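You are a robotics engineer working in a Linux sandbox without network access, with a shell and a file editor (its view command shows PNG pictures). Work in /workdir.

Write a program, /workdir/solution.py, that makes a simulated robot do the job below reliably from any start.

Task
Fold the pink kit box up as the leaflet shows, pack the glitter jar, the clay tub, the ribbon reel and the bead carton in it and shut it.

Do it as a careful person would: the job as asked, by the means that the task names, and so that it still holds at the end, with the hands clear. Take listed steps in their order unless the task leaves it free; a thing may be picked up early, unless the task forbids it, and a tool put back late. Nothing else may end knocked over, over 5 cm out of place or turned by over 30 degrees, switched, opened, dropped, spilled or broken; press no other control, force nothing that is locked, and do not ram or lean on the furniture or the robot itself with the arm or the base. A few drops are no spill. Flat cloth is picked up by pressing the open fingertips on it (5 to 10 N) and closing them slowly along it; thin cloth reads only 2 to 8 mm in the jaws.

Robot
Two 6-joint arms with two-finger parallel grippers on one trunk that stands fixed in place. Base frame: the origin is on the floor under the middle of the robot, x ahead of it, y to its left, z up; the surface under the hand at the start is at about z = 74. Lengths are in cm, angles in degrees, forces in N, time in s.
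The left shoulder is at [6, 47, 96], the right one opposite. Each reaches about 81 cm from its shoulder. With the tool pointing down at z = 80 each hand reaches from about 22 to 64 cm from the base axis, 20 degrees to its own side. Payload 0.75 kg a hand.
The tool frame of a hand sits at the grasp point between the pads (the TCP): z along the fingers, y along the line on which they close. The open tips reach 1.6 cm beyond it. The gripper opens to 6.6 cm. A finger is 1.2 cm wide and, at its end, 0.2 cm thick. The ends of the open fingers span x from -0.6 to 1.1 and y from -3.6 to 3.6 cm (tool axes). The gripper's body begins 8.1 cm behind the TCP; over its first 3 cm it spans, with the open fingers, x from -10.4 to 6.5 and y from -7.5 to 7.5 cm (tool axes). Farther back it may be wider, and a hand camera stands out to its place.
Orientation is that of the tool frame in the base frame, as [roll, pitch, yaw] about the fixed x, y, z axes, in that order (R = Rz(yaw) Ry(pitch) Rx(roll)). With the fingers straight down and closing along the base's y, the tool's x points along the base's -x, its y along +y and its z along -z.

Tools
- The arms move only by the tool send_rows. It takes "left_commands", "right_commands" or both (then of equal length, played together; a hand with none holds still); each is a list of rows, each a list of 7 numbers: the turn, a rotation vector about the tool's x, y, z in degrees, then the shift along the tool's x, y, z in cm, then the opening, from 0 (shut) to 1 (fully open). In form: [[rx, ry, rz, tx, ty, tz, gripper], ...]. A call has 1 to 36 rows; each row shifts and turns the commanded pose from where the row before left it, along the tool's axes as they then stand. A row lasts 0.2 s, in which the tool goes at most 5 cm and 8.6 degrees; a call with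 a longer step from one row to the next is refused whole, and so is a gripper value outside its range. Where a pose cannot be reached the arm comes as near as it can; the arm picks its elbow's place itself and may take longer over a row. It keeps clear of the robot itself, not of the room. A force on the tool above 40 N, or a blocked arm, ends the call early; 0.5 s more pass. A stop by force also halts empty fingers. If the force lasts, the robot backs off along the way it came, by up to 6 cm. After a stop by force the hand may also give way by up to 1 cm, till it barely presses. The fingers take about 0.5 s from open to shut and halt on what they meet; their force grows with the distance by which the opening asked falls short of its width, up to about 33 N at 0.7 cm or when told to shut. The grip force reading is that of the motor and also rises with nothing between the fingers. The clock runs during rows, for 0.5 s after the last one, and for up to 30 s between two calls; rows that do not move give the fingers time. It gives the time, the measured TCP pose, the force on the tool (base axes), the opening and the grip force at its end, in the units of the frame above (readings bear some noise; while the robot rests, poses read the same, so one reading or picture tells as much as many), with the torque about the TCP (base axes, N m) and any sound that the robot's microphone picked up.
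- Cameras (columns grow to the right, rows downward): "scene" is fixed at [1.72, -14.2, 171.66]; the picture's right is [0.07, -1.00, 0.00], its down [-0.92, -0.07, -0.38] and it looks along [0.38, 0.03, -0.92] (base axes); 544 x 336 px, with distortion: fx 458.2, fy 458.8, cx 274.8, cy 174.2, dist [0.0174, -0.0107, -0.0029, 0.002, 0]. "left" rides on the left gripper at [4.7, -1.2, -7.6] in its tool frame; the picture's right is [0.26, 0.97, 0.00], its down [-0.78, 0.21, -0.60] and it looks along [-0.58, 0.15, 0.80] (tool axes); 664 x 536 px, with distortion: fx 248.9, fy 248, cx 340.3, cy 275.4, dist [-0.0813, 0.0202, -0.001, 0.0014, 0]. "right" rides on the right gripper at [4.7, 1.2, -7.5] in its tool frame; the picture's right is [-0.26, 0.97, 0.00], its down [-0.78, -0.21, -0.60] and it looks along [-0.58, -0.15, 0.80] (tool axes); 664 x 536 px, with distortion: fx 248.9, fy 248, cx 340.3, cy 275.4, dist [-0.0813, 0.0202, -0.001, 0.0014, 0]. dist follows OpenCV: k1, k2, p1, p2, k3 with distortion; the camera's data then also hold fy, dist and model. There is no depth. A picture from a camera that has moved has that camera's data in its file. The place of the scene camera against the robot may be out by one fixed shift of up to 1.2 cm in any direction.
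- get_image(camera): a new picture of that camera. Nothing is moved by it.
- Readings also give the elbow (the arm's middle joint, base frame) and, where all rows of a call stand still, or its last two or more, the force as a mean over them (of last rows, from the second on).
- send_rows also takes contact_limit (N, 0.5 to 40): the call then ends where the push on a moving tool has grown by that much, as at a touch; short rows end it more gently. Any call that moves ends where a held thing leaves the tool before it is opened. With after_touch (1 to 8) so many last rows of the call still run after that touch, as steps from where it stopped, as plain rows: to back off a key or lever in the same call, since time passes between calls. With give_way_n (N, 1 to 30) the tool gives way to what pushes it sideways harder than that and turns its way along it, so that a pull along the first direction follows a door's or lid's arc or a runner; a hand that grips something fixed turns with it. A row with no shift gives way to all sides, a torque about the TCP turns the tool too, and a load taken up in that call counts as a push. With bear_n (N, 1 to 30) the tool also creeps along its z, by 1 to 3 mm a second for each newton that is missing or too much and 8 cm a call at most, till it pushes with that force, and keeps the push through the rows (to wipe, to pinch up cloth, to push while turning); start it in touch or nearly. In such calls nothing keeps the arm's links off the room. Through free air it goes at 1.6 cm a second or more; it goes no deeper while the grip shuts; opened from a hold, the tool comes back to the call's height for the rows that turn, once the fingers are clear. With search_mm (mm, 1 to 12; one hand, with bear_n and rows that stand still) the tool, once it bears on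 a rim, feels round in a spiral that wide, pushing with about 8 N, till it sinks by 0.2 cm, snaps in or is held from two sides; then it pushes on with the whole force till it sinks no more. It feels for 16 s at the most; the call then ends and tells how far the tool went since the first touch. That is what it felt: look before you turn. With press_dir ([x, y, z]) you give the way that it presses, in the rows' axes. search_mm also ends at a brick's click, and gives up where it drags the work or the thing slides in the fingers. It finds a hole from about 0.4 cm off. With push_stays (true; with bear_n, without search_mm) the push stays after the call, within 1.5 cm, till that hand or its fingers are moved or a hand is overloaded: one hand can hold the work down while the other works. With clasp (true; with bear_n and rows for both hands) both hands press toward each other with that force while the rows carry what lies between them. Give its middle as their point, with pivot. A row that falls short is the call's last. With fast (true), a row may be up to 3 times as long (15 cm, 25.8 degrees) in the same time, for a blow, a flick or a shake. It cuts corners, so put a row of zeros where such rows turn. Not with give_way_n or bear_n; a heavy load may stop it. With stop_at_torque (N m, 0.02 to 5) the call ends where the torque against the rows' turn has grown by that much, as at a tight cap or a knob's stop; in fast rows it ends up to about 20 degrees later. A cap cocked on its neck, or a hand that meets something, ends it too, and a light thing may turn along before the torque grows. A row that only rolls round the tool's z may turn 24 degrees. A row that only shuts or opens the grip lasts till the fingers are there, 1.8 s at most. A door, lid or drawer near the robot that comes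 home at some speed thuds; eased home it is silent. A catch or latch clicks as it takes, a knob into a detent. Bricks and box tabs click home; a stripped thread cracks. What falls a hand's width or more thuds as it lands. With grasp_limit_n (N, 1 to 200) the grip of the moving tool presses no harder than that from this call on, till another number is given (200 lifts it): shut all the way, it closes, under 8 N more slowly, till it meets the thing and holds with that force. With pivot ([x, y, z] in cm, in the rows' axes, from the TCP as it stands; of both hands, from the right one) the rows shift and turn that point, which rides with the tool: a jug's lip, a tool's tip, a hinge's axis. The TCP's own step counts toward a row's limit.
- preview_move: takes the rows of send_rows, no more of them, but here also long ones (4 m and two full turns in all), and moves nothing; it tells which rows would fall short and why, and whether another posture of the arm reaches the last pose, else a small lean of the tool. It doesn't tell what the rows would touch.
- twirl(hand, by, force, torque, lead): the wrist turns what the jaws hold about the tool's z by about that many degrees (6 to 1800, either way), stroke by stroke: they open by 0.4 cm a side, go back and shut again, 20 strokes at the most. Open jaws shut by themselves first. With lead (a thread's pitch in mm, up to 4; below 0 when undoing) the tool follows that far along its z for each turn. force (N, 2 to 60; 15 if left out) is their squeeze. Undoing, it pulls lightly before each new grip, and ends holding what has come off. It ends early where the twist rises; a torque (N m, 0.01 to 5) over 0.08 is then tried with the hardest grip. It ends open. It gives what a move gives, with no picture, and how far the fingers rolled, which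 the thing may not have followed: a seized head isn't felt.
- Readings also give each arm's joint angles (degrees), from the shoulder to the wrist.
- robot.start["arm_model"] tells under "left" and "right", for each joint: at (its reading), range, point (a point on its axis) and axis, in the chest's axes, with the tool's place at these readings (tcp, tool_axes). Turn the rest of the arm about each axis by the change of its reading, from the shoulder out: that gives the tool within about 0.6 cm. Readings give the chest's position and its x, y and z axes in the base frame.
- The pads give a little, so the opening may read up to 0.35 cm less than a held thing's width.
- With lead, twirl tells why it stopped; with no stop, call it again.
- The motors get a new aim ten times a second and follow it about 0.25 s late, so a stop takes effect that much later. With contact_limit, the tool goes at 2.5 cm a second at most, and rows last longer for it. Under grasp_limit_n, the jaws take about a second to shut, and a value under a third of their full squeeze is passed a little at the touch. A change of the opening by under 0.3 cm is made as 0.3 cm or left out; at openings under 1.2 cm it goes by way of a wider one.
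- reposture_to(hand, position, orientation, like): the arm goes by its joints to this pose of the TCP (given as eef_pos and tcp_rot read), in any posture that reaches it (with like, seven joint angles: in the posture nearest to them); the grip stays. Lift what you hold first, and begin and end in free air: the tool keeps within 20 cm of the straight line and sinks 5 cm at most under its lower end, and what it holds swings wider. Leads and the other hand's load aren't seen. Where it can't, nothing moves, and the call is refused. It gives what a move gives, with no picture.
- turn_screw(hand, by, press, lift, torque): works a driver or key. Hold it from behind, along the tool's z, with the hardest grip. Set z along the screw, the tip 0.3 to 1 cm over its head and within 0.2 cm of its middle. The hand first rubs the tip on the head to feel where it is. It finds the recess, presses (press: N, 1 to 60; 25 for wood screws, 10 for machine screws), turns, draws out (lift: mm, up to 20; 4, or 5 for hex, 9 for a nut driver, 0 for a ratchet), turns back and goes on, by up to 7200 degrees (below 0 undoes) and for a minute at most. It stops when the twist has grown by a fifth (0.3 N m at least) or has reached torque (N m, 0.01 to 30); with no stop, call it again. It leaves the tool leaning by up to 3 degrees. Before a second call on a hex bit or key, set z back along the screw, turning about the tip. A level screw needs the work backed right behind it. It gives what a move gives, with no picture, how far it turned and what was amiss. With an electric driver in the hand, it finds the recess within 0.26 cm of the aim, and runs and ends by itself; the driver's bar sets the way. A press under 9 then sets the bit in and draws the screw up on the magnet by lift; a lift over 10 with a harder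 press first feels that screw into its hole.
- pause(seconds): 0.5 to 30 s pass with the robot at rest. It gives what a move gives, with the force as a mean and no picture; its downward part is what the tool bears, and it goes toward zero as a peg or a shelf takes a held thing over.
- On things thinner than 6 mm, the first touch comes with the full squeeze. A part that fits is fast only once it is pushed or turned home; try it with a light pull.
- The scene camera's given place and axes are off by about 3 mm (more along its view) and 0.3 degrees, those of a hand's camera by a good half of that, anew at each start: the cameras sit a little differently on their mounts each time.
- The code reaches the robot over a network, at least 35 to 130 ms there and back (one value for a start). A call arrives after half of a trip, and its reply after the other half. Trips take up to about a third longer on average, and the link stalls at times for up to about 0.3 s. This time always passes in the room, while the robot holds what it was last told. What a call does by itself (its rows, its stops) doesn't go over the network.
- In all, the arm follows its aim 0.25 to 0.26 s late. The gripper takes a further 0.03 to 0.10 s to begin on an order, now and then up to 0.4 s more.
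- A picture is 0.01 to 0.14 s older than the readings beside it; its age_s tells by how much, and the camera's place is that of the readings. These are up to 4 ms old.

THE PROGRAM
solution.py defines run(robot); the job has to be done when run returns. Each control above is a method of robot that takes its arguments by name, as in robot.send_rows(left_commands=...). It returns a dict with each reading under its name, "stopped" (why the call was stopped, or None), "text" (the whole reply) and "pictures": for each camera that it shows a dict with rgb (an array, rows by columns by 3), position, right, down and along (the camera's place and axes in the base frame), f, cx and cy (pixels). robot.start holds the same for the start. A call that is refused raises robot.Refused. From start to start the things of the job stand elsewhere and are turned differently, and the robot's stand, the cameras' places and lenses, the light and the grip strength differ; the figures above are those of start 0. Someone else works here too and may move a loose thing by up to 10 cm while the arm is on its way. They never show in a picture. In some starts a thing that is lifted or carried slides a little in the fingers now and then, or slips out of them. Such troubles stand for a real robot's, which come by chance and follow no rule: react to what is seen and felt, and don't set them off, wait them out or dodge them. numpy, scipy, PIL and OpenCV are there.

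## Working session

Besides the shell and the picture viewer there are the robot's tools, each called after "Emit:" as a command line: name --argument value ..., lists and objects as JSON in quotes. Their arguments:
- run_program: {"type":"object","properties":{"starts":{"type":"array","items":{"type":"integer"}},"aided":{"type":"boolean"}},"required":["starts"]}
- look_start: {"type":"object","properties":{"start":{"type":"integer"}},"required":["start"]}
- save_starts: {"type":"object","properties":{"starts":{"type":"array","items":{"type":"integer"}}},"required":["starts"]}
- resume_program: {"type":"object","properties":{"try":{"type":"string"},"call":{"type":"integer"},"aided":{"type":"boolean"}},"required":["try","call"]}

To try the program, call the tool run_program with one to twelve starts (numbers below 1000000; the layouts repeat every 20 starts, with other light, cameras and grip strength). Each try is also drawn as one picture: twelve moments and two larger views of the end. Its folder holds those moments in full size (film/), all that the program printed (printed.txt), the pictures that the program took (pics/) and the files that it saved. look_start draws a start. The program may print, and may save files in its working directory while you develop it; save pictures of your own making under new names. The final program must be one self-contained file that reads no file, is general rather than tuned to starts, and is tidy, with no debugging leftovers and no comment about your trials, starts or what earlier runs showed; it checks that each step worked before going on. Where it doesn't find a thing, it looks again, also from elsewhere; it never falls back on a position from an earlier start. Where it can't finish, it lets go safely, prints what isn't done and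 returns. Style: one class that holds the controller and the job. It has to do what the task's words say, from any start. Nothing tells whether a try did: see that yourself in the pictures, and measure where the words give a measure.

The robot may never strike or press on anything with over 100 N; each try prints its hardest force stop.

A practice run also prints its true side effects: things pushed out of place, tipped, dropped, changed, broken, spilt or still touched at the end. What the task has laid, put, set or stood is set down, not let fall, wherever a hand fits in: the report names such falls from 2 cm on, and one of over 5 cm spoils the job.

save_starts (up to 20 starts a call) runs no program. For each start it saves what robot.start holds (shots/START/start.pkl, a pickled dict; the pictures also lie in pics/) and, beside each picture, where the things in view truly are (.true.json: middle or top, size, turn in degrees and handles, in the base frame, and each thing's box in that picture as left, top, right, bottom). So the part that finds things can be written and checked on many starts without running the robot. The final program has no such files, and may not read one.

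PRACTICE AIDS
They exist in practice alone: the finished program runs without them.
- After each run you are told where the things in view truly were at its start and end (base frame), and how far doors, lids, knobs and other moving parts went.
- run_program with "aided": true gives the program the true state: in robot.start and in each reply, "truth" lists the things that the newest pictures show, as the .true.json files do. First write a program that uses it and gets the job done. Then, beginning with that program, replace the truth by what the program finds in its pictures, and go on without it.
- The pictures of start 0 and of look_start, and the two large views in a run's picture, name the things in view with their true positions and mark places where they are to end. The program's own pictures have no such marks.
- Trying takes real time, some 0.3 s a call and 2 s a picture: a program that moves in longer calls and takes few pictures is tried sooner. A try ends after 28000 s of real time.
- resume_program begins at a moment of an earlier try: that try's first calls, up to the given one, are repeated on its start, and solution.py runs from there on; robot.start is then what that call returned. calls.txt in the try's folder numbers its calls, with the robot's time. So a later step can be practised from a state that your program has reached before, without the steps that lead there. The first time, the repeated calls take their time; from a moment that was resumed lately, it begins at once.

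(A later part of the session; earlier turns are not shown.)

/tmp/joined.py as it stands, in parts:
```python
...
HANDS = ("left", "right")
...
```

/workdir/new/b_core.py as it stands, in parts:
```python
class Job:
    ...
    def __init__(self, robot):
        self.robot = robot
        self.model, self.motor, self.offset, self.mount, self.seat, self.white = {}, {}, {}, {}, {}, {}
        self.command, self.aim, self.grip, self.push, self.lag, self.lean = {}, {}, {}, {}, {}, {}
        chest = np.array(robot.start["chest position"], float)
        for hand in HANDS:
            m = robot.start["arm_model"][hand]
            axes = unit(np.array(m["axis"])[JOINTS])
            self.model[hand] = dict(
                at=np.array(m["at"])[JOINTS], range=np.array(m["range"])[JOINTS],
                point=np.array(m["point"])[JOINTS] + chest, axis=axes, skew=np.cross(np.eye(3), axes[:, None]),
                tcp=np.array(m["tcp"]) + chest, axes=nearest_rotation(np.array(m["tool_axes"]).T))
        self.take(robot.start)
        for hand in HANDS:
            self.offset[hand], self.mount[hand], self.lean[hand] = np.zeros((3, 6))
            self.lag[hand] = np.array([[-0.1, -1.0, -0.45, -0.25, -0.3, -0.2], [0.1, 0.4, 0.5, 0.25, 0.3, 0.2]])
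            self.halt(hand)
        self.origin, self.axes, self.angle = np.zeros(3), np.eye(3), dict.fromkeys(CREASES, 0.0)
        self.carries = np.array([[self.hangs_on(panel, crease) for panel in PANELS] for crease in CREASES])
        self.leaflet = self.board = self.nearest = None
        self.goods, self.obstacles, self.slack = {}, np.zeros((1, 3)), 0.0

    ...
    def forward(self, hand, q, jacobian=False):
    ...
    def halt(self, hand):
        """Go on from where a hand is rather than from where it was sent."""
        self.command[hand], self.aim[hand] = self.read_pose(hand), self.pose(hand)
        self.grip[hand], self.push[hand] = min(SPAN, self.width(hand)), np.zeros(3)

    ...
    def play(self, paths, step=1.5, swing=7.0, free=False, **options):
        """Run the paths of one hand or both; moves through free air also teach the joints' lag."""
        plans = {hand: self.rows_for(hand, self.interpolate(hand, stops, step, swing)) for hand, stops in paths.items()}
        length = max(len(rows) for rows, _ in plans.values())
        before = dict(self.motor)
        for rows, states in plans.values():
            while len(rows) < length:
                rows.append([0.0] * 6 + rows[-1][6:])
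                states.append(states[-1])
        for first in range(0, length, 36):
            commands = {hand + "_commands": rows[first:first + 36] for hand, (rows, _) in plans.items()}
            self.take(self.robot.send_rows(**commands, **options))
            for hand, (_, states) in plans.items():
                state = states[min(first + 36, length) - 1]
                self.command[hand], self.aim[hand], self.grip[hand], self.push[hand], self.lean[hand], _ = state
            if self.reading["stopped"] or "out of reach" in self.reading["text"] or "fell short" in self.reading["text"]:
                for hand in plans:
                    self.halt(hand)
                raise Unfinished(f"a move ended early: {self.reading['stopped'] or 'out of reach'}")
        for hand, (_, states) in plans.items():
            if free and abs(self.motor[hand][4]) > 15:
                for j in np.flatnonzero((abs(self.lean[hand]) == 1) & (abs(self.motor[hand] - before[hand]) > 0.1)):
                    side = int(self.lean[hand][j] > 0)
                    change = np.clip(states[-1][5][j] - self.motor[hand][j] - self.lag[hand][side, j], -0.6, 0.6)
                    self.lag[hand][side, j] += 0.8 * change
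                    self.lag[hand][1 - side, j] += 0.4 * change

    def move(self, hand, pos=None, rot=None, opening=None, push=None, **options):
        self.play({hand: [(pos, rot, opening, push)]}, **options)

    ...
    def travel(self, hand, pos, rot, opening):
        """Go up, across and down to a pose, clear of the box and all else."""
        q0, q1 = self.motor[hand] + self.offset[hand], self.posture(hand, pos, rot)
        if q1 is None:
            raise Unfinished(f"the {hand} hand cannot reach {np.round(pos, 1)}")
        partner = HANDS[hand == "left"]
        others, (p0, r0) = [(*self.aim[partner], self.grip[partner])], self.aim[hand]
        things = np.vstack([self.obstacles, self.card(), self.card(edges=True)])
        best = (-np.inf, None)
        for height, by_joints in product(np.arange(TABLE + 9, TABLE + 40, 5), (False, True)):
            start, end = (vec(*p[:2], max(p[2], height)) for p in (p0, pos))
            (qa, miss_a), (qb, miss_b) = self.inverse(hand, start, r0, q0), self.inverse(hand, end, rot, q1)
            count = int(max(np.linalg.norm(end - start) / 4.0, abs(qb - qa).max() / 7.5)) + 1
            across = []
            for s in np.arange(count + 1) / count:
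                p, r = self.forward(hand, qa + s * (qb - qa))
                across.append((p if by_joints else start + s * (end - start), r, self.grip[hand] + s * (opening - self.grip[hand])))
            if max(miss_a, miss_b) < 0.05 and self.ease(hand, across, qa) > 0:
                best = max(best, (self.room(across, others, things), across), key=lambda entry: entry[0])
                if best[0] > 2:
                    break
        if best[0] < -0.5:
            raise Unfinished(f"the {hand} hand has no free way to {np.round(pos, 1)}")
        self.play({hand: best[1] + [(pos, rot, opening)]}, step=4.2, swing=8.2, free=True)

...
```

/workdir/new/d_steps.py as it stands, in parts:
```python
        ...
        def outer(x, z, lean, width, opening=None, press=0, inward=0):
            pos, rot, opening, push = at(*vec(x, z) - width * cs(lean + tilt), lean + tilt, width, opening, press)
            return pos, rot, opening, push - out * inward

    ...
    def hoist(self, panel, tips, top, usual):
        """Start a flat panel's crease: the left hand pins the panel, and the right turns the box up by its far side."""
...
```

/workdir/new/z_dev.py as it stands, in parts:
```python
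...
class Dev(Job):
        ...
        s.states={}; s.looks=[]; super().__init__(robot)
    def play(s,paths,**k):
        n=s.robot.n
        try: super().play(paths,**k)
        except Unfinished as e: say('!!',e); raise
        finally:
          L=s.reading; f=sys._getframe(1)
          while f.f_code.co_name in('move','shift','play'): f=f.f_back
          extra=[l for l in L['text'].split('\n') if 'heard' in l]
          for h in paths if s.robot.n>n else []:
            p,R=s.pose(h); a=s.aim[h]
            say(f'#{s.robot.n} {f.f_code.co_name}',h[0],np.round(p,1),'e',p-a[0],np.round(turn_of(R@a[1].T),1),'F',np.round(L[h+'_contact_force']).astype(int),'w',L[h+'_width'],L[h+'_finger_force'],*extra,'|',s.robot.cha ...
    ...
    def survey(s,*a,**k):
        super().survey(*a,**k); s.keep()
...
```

```bash
cd /workdir && cat > lg <<'E'
#!/bin/bash
# summary of runs: lg 042 [pattern]
for d in /workdir/runs/$1*; do echo "== $(basename $d)"; grep -E "${2:-^[^#]|LOOK}" $d/log.txt | cut -c1-${W:-170}; done
E
chmod +x lg; W=330 ./lg 042
```

```text
== 042_start4
CAL 14 [0.3 0.3 0.3 0.3 0.3 0.3 0.5 0.6 0.2 0.2 0.7 0.2 0.4 0.2]
CAL 14 [0.3 0.3 0.3 0.3 0.3 0.3 0.5 0.6 0.2 0.2 0.7 0.2 0.4 0.2]
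#38 LOOK  644 0.89 [ 35.3 -14.1   0.2] err [-0.2 -0.2  0.2] t=89
CAL {'left': array([ 0.21, -0.51,  0.4 ,  0.21, -0.62,  0.5 ]), 'right': array([ 0.29, -0.31,  0.48, -1.32, -0.06,  0.81])} leaflet [ 55.88 -14.13  74.  ] board [33.86 15.64] [33.8, 15.7, 74.4] [ 0.1 -0. ] [ 0.1 -0.1] [ 0.1 -0.1] [-0. -0.]
#53 LOOK  581 0.86 [ 34.8 -14.3  -1.5] err [-0.2 -0.2 -0.5] S+=18/17 t=116
#63 LOOK  572 0.88 [ 34.2 -14.3  -3.2] err [-0.2 -0.2 -0.2] S+=37/37 t=140
#73 LOOK  549 0.86 [ 33.9 -14.1  -3.2] err [-0.2 -0.2 -0.2] S+=61/61 t=164
#83 LOOK  536 0.86 [ 33.5 -14.1  -3.3] err [-0.2 -0.2 -0.3] S+=79/80 t=189
!! a move ended early: stopped in row 12 (left hand): the force on the tool passed its limit at 44 N (the readings are from after the stop); the commanded pose is now the measured one
TROUBLE Unfinished('a move ended early: stopped in row 12 (left hand): the force on the tool passed its limit at 44 N (the readings are from after the stop); the commanded pose is now the measured one')
#102 LOOK  518 0.83 [ 32.  -15.3  -8.4] err [-0.2 -0.2 -0.4] S-=3/4 t=224
#123 LOOK  482 0.78 [ 32.  -15.6  -7.3] err [-0.2 -0.3 -0.3] S-=11/14 t=274
PLACE stroke [ 39.5 -14.  -12. ] clear 0.9 r:1 stand 1.6 0s
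#132 LOOK  539 0.83 [ 38.8 -13.2 -11.8] err [-0.2 -0.3  0.2] t=291
#142 LOOK  532 0.81 [ 39.  -13.  -11.7] err [-0.2 -0.3  0.3] S-=27/28 t=316
#152 LOOK  529 0.80 [ 39.6 -12.8 -11.9] err [-0.2 -0.3  0.1] S-=50/48 t=342
#162 LOOK  603 0.73 [ 40.4 -12.6 -12.1] err [-0.3 -0.3 -0.1] S-=78/78 t=370
PLACE fold_ear [ 36.5 -15.5  -6. ] clear 3.1 r:(1,0) stand 1.2 l:(10,0,0,0) ease 3.0 0s
#171 LOOK  624 0.76 [ 37.7 -14.8 -11.2] err [-0.3 -0.2 -0.2] t=386
#191 LOOK  549 0.81 [ 34.7 -11.7   7. ] err [-0.1 -0.2  0. ] B-=73/73 t=430
PLACE fold_ear [ 36.5 -15.5  -6. ] clear 3.1 r:(1,0) goods 4.7 l:(10,0,0,45) goods 3.2 0s
#200 LOOK  541 0.80 [ 35.7 -15.1   4.3] err [-0.2 -0.2  0.3] t=448
#219 LOOK  584 0.82 [ 35.7 -14.9   4.2] err [-0.2 -0.1  0.2] B+=88/87 t=488
PLACE fold_ear [ 35. -14. -18.] clear 0.9 r:(-1,0) ease 1.3 l:(10,0,0,225) goods 1.4 0s
#228 LOOK  617 0.82 [ 35.3 -14.2   3.4] err [-0.2 -0.1 -0.6] t=505
PLACE fold_ear [ 35. -17. -12.] clear 1.9 r:(-1,0) ease 3.4 l:(20,0,-30,0) all 1.7 1s
#237 LOOK  607 0.82 [ 34.3 -15.7   2.4] err [-0.2 -0.1 -0.6] t=520
#256 LOOK  626 0.85 [ 34.6 -15.4   3.7] err [-0.2 -0.1 -0.3] F+=87/86 t=563
PLACE fold_ear [ 35. -14. -18.] clear 0.9 r:(1,30) stand 1.7 l:(30,0,-60,45) ease 1.8 0s
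#265 LOOK  629 0.82 [ 34.6 -15.4   3.8] err [-0.2 -0.2 -0.2] t=580
PLACE fold_ear [ 35. -14. -18.] clear 0.9 r:(1,30) stand 1.7 l:(30,0,-60,45) ease 1.8 1s
#274 LOOK  630 0.82 [ 34.6 -15.2   3.6] err [-0.2 -0.2 -0.4] t=597
PLACE fold_ear [ 35. -14. -18.] clear 0.9 r:(1,30) stand 1.7 l:(30,0,-60,45) ease 1.8 1s
#283 LOOK  638 0.83 [ 34.6 -15.1   3.5] err [-0.2 -0.2 -0.5] t=614
TROUBLE Unfinished('the right hand finds no way to its work')
#293 LOOK  605 0.82 [ 34.6 -15.1   3.5] err [-0.2 -0.2 -0.5] F-=-0/-0? t=624
PLACE fold_ear [ 35. -14. -18.] clear 0.9 r:(1,30) stand 1.7 l:(30,0,-60,45) ease 1.8 1s
#302 LOOK  644 0.84 [ 34.5 -14.9   3.5] err [-0.2 -0.2 -0.5] t=641
PLACE fold_ear [ 35. -14. -18.] clear 0.9 r:(1,30) stand 1.7 l:(30,0,-60,45) ease 1.8 1s
#311 LOOK  635 0.83 [ 34.5 -14.7   3.3] err [-0.1 -0.2  0.3] t=658
PLACE fold_ear [ 35. -14. -18.] clear 0.9 r:(1,30) stand 1.7 l:(30,0,-60,45) ease 1.8 1s
#320 LOOK  637 0.83 [ 34.5 -14.7   3.3] err [-0.1 -0.2  0.3] t=674
TROUBLE Unfinished('the right hand finds no way to its work')
#330 LOOK  615 0.83 [ 34.5 -14.7   3.3] err [-0.1 -0.2  0.3] F-=-0/-0? t=685
PLACE fold_ear [ 35. -14. -18.] clear 0.9 r:(1,30) stand 1.7 l:(30,0,-60,45) ease 1.8 1s
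#339 LOOK  632 0.82 [ 34.4 -14.6   3.3] err [-0.2 -0.2  0.3] t=702
PLACE fold_ear [ 35. -14. -18.] clear 0.9 r:(1,30) stand 1.7 l:(30,0,-60,45) ease 1.8 1s
#348 LOOK  625 0.81 [ 34.1 -14.9   3.1] err [-0.2 -0.2  0.1] t=719
PLACE fold_ear [ 35. -14. -18.] clear 0.9 r:(1,30) stand 1.7 l:(30,0,-60,45) ease 1.8 0s
#357 LOOK  640 0.84 [ 34.3 -14.4   2.4] err [-0.2 -0.2 -0.6] t=735
#379 LOOK  623 0.83 [ 33.9 -14.3   1. ] err [-0.2 -0.1  0. ] F-=87/86 t=791
DONE
```

```bash
cd /workdir && awk '/^#83 LOOK/,/^#123 LOOK/' runs/042*/log.txt | cut -c1-190; awk '/^#171 LOOK/,/^#191 LOOK/' runs/042*/log.txt | cut -c1-190
```

```text
#83 LOOK  536 0.86 [ 33.5 -14.1  -3.3] err [-0.2 -0.2 -0.3] S+=79/80 t=189
#84 travel r [ 28.7 -47.4 102.9] e [-0.27 -0.34 -0.13] [0.7 0.2 0.1] F [ 4 -2  1] w 6.5 0.0 | 
#85 travel l [24.4 -7.9 81.1] e [-0.15  0.39  0.17] [ 0.7 -0.1 -0. ] F [-3  4  2] w 0.0 25.4 | 
#86 approach l [24.5 -8.3 76.4] e [-0.02  0.02 -0.13] [ 0.3  0.1 -0.4] F [-3  6  3] w 0.0 25.4 | 
#87 approach l [24.7 -8.  75.7] e [ 0.17  0.24 -0.2 ] [ 0.9 -3.  -2.2] F [-1  0 22] w 0.0 25.2 | 
#88 travel r [ 43.2 -18.8  81.8] e [-0.09  0.31  0.1 ] [-0.1 -0.1  0.1] F [-1 -1  2] w 3.0 0.1 | 
#89 approach r [ 42.6 -18.7  77.8] e [0.06 0.33 0.01] [ 0.1 -0.3  0.5] F [2 0 1] w 3.0 0.1 | 
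#90 clamp r [ 42.5 -18.9  77.6] e [-0.02  0.1  -0.15] [ 0.3 -0.1 -0.1] F [ 6  4 -1] w 0.2 32.7 | 
#91 clamp r [ 42.6 -18.9  77.7] e [ 0.01  0.11 -0.06] [ 0.1 -0.1 -0.1] F [ 0 -1  0] w 0.17 32.8 | S-=1 S+=79 tilt=1
!! a move ended early: stopped in row 12 (left hand): the force on the tool passed its limit at 44 N (the readings are from after the stop); the commanded pose is now the measured one
#92 hoist r [ 37.3 -19.6  86.7] e [0. 0. 0.] [0. 0. 0.] F [-4 -3  0] w 0.17 33.2 | S-=12 F-=9 FW=2 IW=2 WT=1 B-=-1 BW=-5 S+=90 box=(31.6,-14.9,-7.0) tilt=25
TROUBLE Unfinished('a move ended early: stopped in row 12 (left hand): the force on the tool passed its limit at 44 N (the readings are from after the stop); the commanded pose is now the me
#93 let_go l [22.8 -9.9 80.1] e [-1.13 -1.44  3.25] [-4.5 -2.8 -4.2] F [ 0 -1 -4] w 1.46 0.1 | S-=7 FW=1 IW=1 BW=-6 S+=92 tilt=24
#94 let_go l [25.2 -7.7 85.6] e [-0.78 -1.39  3.72] [-5.  -2.7 -3.8] F [ 4 -7 -2] w 1.46 0.1 | S-=6
#95 let_go l [25.  -7.3 88.1] e [-1.01 -0.96  3.25] [-4.2 -2.2 -3.5] F [ 0 -1 -4] w 1.46 0.0 | 
#96 let_go r [ 37.3 -19.6  86.7] e [-0.09  0.03 -0.01] [-0.  -0.1  0.5] F [ 2  2 -1] w 1.68 0.0 | S-=4 F-=1 FW=0 BW=0 S+=80 W+=1 box=(32.2,-15.1,-8.0) tilt=0
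#97 let_go r [ 35.4 -20.7  92. ] e [-0.    0.05 -0.17] [-0.1  0.2  0.1] F [ 1  2 -2] w 1.68 0.1 | B-=1
#98 let_go r [ 35.6 -20.6  95.3] e [0.2  0.21 0.16] [ 0.4 -0.7 -0.1] F [ 0  1 -3] w 1.68 0.1 | 
#99 travel l [29.  18.4 96.9] e [ 0.01 -0.53  1.88] [-5.7 -2.7 -4.3] F [ 4 -4 -1] w 6.55 0.1 | 
#100 travel r [ 36.  -20.5  94.2] e [0.17 0.35 0.  ] [ 0.2 -0.6  0.4] F [-4 -3 -1] w 6.38 0.1 | 
#102 LOOK  518 0.83 [ 32.  -15.3  -8.4] err [-0.2 -0.2 -0.4] S-=3/4 t=224
#103 travel r [ 29. -48. 103.] e [ 0.02  0.28 -0.03] [0.2 0.3 0.1] F [ 2  0 -1] w 6.38 0.0 | W-=1 FL=1
#105 travel l [22.1 -9.9 85.2] e [-1.34 -1.02  4.17] [-4.8 -2.4 -4.3] F [-2  6  1] w 0.0 25.6 | 
#106 approach l [ 22.6 -10.3  80.5] e [-0.87 -1.48  3.88] [-4.5 -2.4 -3.9] F [-2  7  2] w 0.0 25.7 | 
#107 approach l [23.9 -8.8 77.1] e [0.45 0.07 1.07] [-0.5 -5.5 -5.2] F [ 1 -1  1] w 0.0 26.4 | 
#108 travel r [ 41.4 -21.4  81.7] e [ 0.04 -0.25  0.  ] [-0.5  0.3 -0.2] F [-1  0  2] w 3.05 0.1 | 
#109 approach r [ 40.7 -21.2  77.8] e [ 0.12 -0.21  0.1 ] [ 0.2 -0.3 -0.1] F [1 0 2] w 3.05 0.1 | 
#110 clamp r [ 40.7 -21.   77.8] e [0.11 0.01 0.01] [ 0.1 -0.   0.2] F [-5 -2  1] w 1.06 0.1 | 
#111 clamp r [ 40.7 -21.   77.7] e [ 0.14  0.03 -0.01] [0.  0.1 0.1] F [3 3 2] w 0.17 32.6 | S+=79 box=(32.3,-15.1,-8.0)
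#112 clamp r [ 40.7 -21.   77.7] e [ 0.13  0.03 -0.01] [-0.  -0.1  0. ] F [ 4  2 -2] w 0.17 33.2 | 
#113 hoist r [ 33.2 -20.2  89.3] e [ 0.44 -0.36 -0.06] [ 0.4 -0.  -1. ] F [ 7  4 -2] w 0.17 32.7 | S-=29 BW=3 S+=85 box=(29.7,-14.9,-10.0) tilt=40
#114 pause 
#115 hoist r [ 38.  -20.6  84.3] e [ 0.17  0.01 -0.05] [-0.3 -0.1  0.2] F [-3 -3  0] w 0.17 32.8 | S-=15 F-=2 BW=-1 S+=83 box=(31.4,-15.2,-8.0) tilt=20
#116 unpin l [25.1 -7.5 87.3] e [-0.44 -0.84  3.08] [-3.7 -2.5 -3.4] F [ 3 -6 -2] w 0.0 25.7 | S+=82 box=(31.4,-15.1,-8.0)
#117 hoist r [ 40.8 -20.9  78. ] e [0.17 0.08 0.24] [ 0.3 -0.4  0.5] F [-4 -3  4] w 0.17 33.2 | S-=14 F-=1 FW=1 S+=80 box=(32.2,-15.3,-7.0) tilt=1
#118 hoist r [ 40.7 -21.   77.8] e [0.1  0.03 0.06] [0.2 0.2 0. ] F [1 1 2] w 2.49 0.0 | BW=0 S+=79 tilt=0
#119 hoist r [ 41.4 -21.1  81.5] e [ 0.12 -0.   -0.16] [-0.   0.3  0. ] F [ 0  1 -3] w 2.49 0.0 | 
#120 travel l [29.1 17.3 96.9] e [ 0.09 -0.43  1.89] [-5.2 -2.5 -3.4] F [ 4 -3 -1] w 6.58 0.1 | 
#121 travel r [ 34.2 -22.1  94.2] e [ 0.32 -0.11 -0.09] [-0.1 -0.1 -0. ] F [ 2  1 -3] w 6.58 0.0 | 
#123 LOOK  482 0.78 [ 32.  -15.6  -7.3] err [-0.2 -0.3 -0.3] S-=11/14 t=274
#171 LOOK  624 0.76 [ 37.7 -14.8 -11.2] err [-0.3 -0.2 -0.2] t=386
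#172 travel r [ 28.9 -47.9 103. ] e [-0.09 -0.07  0.04] [ 0.4 -0.2  0.1] F [ 3 -1  2] w 6.5 0.1 | 
#173 travel l [39.8 -1.3 84.3] e [-0.82 -2.35  3.34] [-4.1 -2.4 -3.7] F [-5  6  1] w 0.0 23.5 | 
#174 approach l [40.4 -1.1 79.3] e [-0.25 -2.17  2.74] [-3.2 -1.8 -3. ] F [-2  2  2] w 0.0 23.6 | 
#175 approach l [39.9 -0.3 76.6] e [-0.73 -1.37  0.64] [-0.9 -0.4 -2.9] F [ 0 -2  3] w 0.0 23.8 | 
#176 travel r [ 25.6 -23.7  82.6] e [0.14 0.22 0.28] [ 0.6 -0.2 -0.2] F [0 0 2] w 2.72 0.0 | 
#177 approach r [ 26.3 -23.8  78.3] e [-0.04  0.26 -0.15] [ 0.  -0.2  0.2] F [0 0 2] w 2.72 0.0 | 
#178 approach r [ 26.5 -24.   78.5] e [0.14 0.03 0.06] [-0.  -0.3  0.1] F [ 2  2 -4] w 2.72 0.1 | 
#179 clamp r [ 26.4 -24.2  78.5] e [ 0.06 -0.16  0.02] [-0.2 -0.   0.3] F [ 2  2 -3] w 0.64 0.0 | 
#180 clamp r [ 26.4 -24.2  78.5] e [ 0.11 -0.14  0.05] [-0.2 -0.2 -0.1] F [-1 -3  0] w 0.22 17.1 | S-=83 box=(37.7,-14.5,-11.0)
#181 clamp r [ 26.5 -24.1  78.5] e [ 0.14 -0.08  0.02] [-0.1 -0.2  0.4] F [-2 -4  6] w 0.22 16.2 | FW=-1 B-=1 box=(37.7,-14.4,-11.0)
#182 act r [ 29.9 -17.3  78.9] e [0.24 0.07 0.02] [ 0.1 -0.2  0.2] F [-2 -3  1] w 0.22 16.5 | S-=86 FW=0 WT=0 B-=129 BW=-1 box=(35.1,-11.7,8.0) tilt=1
#183 pause FW=1 box=(35.1,-11.6,8.0)
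#184 act r [ 30.8 -20.9  79.1] e [-0.03  0.09 -0.14] [-0.1  0.2  0.7] F [ 4  3 -3] w 0.22 17.2 | S-=85 B-=73 box=(34.9,-11.6,7.0)
#185 act r [ 30.8 -21.   79.2] e [ 0.03  0.01 -0.04] [ 0.1 -0.3  0. ] F [ 3  3 -3] w 2.02 0.1 | S-=78 FW=0 BW=0 tilt=0
#186 act r [ 30.3 -20.8  83.2] e [0.28 0.01 0.03] [-0.1 -0.3  0.3] F [-1  0 -4] w 2.02 0.2 | 
#187 unpin l [39.4  0.5 86.9] e [-0.56 -1.45  1.99] [-2.2 -1.5 -3.2] F [ 3 -5 -2] w 0.0 23.7 | box=(34.8,-11.5,7.0)
#188 travel l [29.  18.  95.9] e [-0.   -0.16  0.86] [-3.6 -0.6 -3.4] F [ 5 -3 -1] w 6.58 0.2 | 
#189 travel r [ 39.7 -21.7  94.3] e [ 0.17 -0.28 -0.19] [-0.2 -0.3  0.4] F [-4 -4  0] w 6.61 0.1 | 
#191 LOOK  549 0.81 [ 34.7 -11.7   7. ] err [-0.1 -0.2  0. ] B-=73/73 t=430
```

```bash
cd /workdir && python3 - <<'E'
s=open('new/b_core.py').read()
s=s.replace('''                for hand in plans:
                    self.halt(hand)
                raise''','''                for hand in HANDS:
                    if hand in plans or hand in (self.reading["stopped"] or ""):
                        self.halt(hand)
                raise''')
old=s[s.index('        for hand, (_, states) in plans.items():\n            if free and'):s.index('    def move(self')]
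new='''        for hand, (_, states) in plans.items():
            if free and abs(self.motor[hand][4]) > 15:
                self.learn(hand, states[-1][5], abs(self.motor[hand] - before[hand]) > 0.1, free == "high")

    def learn(self, hand, sent, moved, high):
        """Learn the joints' lag from where a free move ended; a large miss high in the air means that the command has shifted."""
        lag, lean = self.lag[hand], self.lean[hand]
        trail = lag.mean(0) + lean * (lag[1] - lag[0]) / 2
        miss = sent - self.motor[hand] - trail
        if abs(miss).max() < 1.5:
            change = np.clip(miss, -0.6, 0.6) * moved * (abs(lean) == 1)
            lag += change * (0.6 + 0.2 * np.outer((-1, 1), lean))
        elif high:
            self.command[hand] = self.forward(hand, self.motor[hand] + trail)
            self.move(hand)

'''
s=s.replace(old,new)
s=s.replace('step=4.2, swing=8.2, free=True)','step=4.2, swing=8.2, free="high")')
open('new/b_core.py','w').write(s)
s=open('new/z_dev.py').read()
s=s.replace('''    def play(s,paths,**k):
        n=s.robot.n
''','''    fine=()
    def play(s,paths,**k):
        f=sys._getframe(1)
        while f.f_code.co_name in('move','shift','play'): f=f.f_back
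        m=max(len(p) for p in paths.values())
        if f.f_code.co_name in s.fine and m>1:
            for i in range(m): s.play({h:p[i:i+1] for h,p in paths.items() if i<len(p)},**k)
            return
        n=s.robot.n
''')
s=s.replace("for h in paths if s.robot.n>n else []:","for h in [h for h in HANDS if h in paths or s.push[h].any() and f.f_code.co_name in s.fine] if s.robot.n>n else []:")
open('new/z_dev.py','w').write(s)
E
cat > e.py <<'E'
FROM=('042',83)
def exp(c):
    c.fine=('hoist',)
    c.hoist('side-', [(-9.9, 4.5)], 45, (39.5, -14, -10)); c.survey({'side-':(0,96)})
E
./mk e.py
```

```text
(no output)
```

Emit:
resume_program --try "042_start4" --call 83 --aided true

```text
start 4: the program ran to its end; ended at 211 s after 13 calls; force stops 1, the hardest at 42 N; side effects: kit box right dust is still touched; kit box right side is still touched; kit box left side is still touched; picture: runs/043_start4/film.png
truly, at the start (base frame, cm): pink kit box middle [35.5, -13.9, 74.1], turned -180.0 degrees; glitter jar middle [39.1, 19.3, 76.5], turned -94.0 degrees; pink kit box inside top [35.5, -14.1, 74.3], turned -180.0 degrees; clay tub middle [38.5, 11.3, 76.4], turned -94.0 degrees; ribbon reel middle [29.1, 20.0, 75.9], turned -94.0 degrees; bead carton middle [28.5, 12.1, 76.0], turned -94.0 degrees; kit goods board middle [33.8, 15.7, 74.4], turned -94.0 degrees; pink kit box right side middle [24.6, -14.0, 74.1], turned to 0.0 degrees (shut 90.0, open 0.0); pink kit box right front ear middle [24.5, -3.8, 74.1], turned to -0.0 degrees (shut 90.0, open 0.0); pink kit box front wall middle [35.4, -4.0, 74.1], turned to -0.0 degrees (shut 90.0, open 0.0); pink kit box inner wall middle [35.4, 1.2, 74.1], turned to 0.0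 degrees (shut 90.0, open 0.0); pink kit box wall top middle [35.4, -1.4, 74.1], turned to -0.0 degrees (shut 90.0, open 0.0); pink kit box right back ear middle [24.6, -23.8, 74.1], turned to 0.0 degrees (shut 90.0, open 0.0); pink kit box back wall middle [35.5, -23.8, 74.1], turned to -0.0 degrees (shut 90.0, open 0.0); pink kit box left side middle [46.4, -13.8, 74.1], turned to 0.0 degrees (shut 90.0, open 0.0); pink kit box left front ear middle [46.3, -3.6, 74.1], turned to -0.0 degrees (shut 90.0, open 0.0)
truly, at the end (base frame, cm): pink kit box middle [31.6, -14.8, 79.6], turned 173.0 degrees; glitter jar middle [39.1, 19.3, 76.5], turned -94.0 degrees; pink kit box inside top [31.5, -14.9, 79.7], turned 173.0 degrees; clay tub middle [38.5, 11.3, 76.4], turned -94.0 degrees; ribbon reel middle [29.1, 20.0, 75.9], turned -94.0 degrees; bead carton middle [28.5, 12.1, 76.0], turned -94.0 degrees; pink kit box left side middle [38.6, -15.2, 85.1], turned to 90.9 degrees (shut 90.0, open 0.0); pink kit box right front ear middle [23.4, -3.6, 74.5], turned to 8.9 degrees (shut 90.0, open 0.0); pink kit box left back ear middle [36.8, -24.8, 86.6], turned to -1.1 degrees (shut 90.0, open 0.0); pink kit box right side middle [21.6, -13.5, 75.7], turned to 14.0 degrees (shut 90.0, open 0.0); pink kit box front wall middle [33.4, -5.2, 78.1], turned to 2.3 degrees (shut 90.0, open 0.0); pink kit box back wall middle [29.8, -24.5, 81.0], turned to -4.5 degrees (shut 90.0, open 0.0); pink kit box wall top middle [33.9, -2.6, 77.8], turned to 0.9 degrees (shut 90.0, open 0.0); pink kit box inner wall middle [34.3, -0.1, 77.5], turned to 2.0 degrees (shut 90.0, open 0.0); pink kit box left front ear middle [40.6, -5.4, 83.5], turned to -1.4 degrees (shut 90.0, open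 0.0); pink kit box right back ear middle [19.7, -23.1, 77.3], turned to 0.4 degrees (shut 90.0, open 0.0)
truly, parts that move: pink kit box right side turns from 90 (shut) to 0 (open) degrees: 0 at the start, 0 to 17.3 on the way, 14 at the end; pink kit box right front ear turns from 90 (shut) to 0 (open) degrees: -0 at the start, -0 to 8.9 on the way, 8.9 at the end; pink kit box front wall turns from 90 (shut) to 0 (open) degrees: -0 at the start, -0 to 2.6 on the way, 2.3 at the end; pink kit box inner wall turns from 90 (shut) to 0 (open) degrees: 0 at the start, -0.6 to 2.8 on the way, 2 at the end; pink kit box wall top turns from 90 (shut) to 0 (open) degrees: -0 at the start, -2.1 to 0.9 on the way, 0.9 at the end; pink kit box right back ear turns from 90 (shut) to 0 (open) degrees: 0 at the start, 0 to 0.4 on the way, 0.4 at the end; pink kit box back wall turns from 90 (shut) to 0 (open) degrees: -0 at the start, -4.5 to 3.6 on the way, -4.5 at the end; pink kit box left side turns from 90 (shut) to 0 (open) degrees: 0 at the start, 0 to 136 on the way, 90.9 at the end
```

```bash
cd /workdir && ./lg 043 .
```

```text
== 043_start4
#84 travel r [ 28.7 -47.5 102.8] e [-0.27 -0.37 -0.19] [0.6 0.3 0.1] F [ 4 -1  0] w 6.5 0.1 | S-=78 B-=73 B+=87
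#85 travel l [24.5 -7.8 81. ] e [-0.1   0.46  0.12] [ 0.8 -0.1 -0. ] F [-3  6  2] w 0.0 25.3 | S-=0 B-=0 B+=-1
#86 approach l [24.6 -8.2 76.3] e [ 0.01  0.06 -0.22] [ 0.4  0.1 -0.3] F [-4  5  3] w 0.0 25.0 | 
#87 approach l [24.7 -8.  75.7] e [ 0.18  0.25 -0.17] [ 1.  -3.1 -2.1] F [ 0  0 23] w 0.0 25.2 | 
#88 travel r [ 43.2 -18.7  81.8] e [-0.07  0.37  0.09] [-0.1 -0.4  0.1] F [0 0 1] w 3.0 0.2 | 
#89 approach r [ 42.5 -18.7  77.8] e [-0.01  0.37  0.01] [0.3 0.  0.2] F [1 0 2] w 3.0 0.0 | 
#90 clamp r [ 42.5 -18.9  77.6] e [-0.01  0.13 -0.13] [ 0.1 -0.4  0.2] F [7 5 0] w 0.2 33.0 | 
#91 clamp r [ 42.6 -18.9  77.9] e [0.06 0.14 0.12] [0.  0.  0.2] F [-2 -2 -3] w 0.17 33.4 | S-=1 S+=79 tilt=1
#92 hoist l [24.7 -8.  75.7] e [ 0.16  0.24 -0.17] [ 0.9 -3.5 -2.5] F [-1  0 21] w 0.0 25.3 | S-=8 FW=1 BW=2 box=(33.6,-13.9,-3.0) tilt=8
#92 hoist r [ 42.  -18.9  80. ] e [ 0.07  0.11 -0.06] [ 0.4 -0.1  0.1] F [ 7  4 -4] w 0.17 32.7 | 
#93 hoist l [24.7 -8.  75.7] e [ 0.16  0.24 -0.17] [ 0.9 -3.5 -2.5] F [-2  0 23] w 0.0 24.7 | S-=15 FW=2 IW=-1 WT=-1 BW=4 box=(33.4,-13.9,-3.0) tilt=15
#93 hoist r [ 41.1 -18.8  82.1] e [ 0.14  0.11 -0.17] [0.3 0.2 0.1] F [ 7  4 -4] w 0.17 33.0 | 
#94 hoist l [24.6 -8.1 75.9] e [-0.    0.16 -0.01] [ 0.5 -4.8 -4. ] F [-3  1 27] w 0.0 24.9 | S-=17 F-=2 IW=0 WT=-2 BW=0 S+=82 box=(32.9,-14.2,-5.0) tilt=19
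#94 hoist r [ 39.9 -19.2  83.5] e [ 0.14 -0.29 -0.83] [-0.3  1.  -1.1] F [  9   5 -11] w 0.2 33.7 | 
#95 hoist l [24.3 -8.2 76.3] e [-0.22  0.04  0.38] [ 0.  -5.5 -5.1] F [-5  7 32] w 0.0 24.7 | F-=6 FW=3 IW=3 BW=-1 S+=87 box=(32.3,-14.4,-6.0) tilt=22
#95 hoist r [ 38.5 -19.2  85.4] e [ 0.24 -0.44 -0.87] [-0.2  1.2 -1.3] F [  9   7 -12] w 0.2 32.8 | 
!! a move ended early: stopped in row 2 (left hand): the force on the tool passed its limit at 42 N (the readings are from after the stop); the commanded pose is now the 
#96 hoist r [ 37.2 -19.5  86.9] e [0. 0. 0.] [0. 0. 0.] F [-2 -3  1] w 0.17 33.0 | S-=14 F-=9 FW=2 IW=2 WT=1 BW=-4 S+=91 box=(31.6,-14.8,-7.0) tilt=26
UNFINISHED a move ended early: stopped in row 2 (left hand): the force on the tool passed its limit at 42 N (the readings are from after the stop); the commanded pose is 
```

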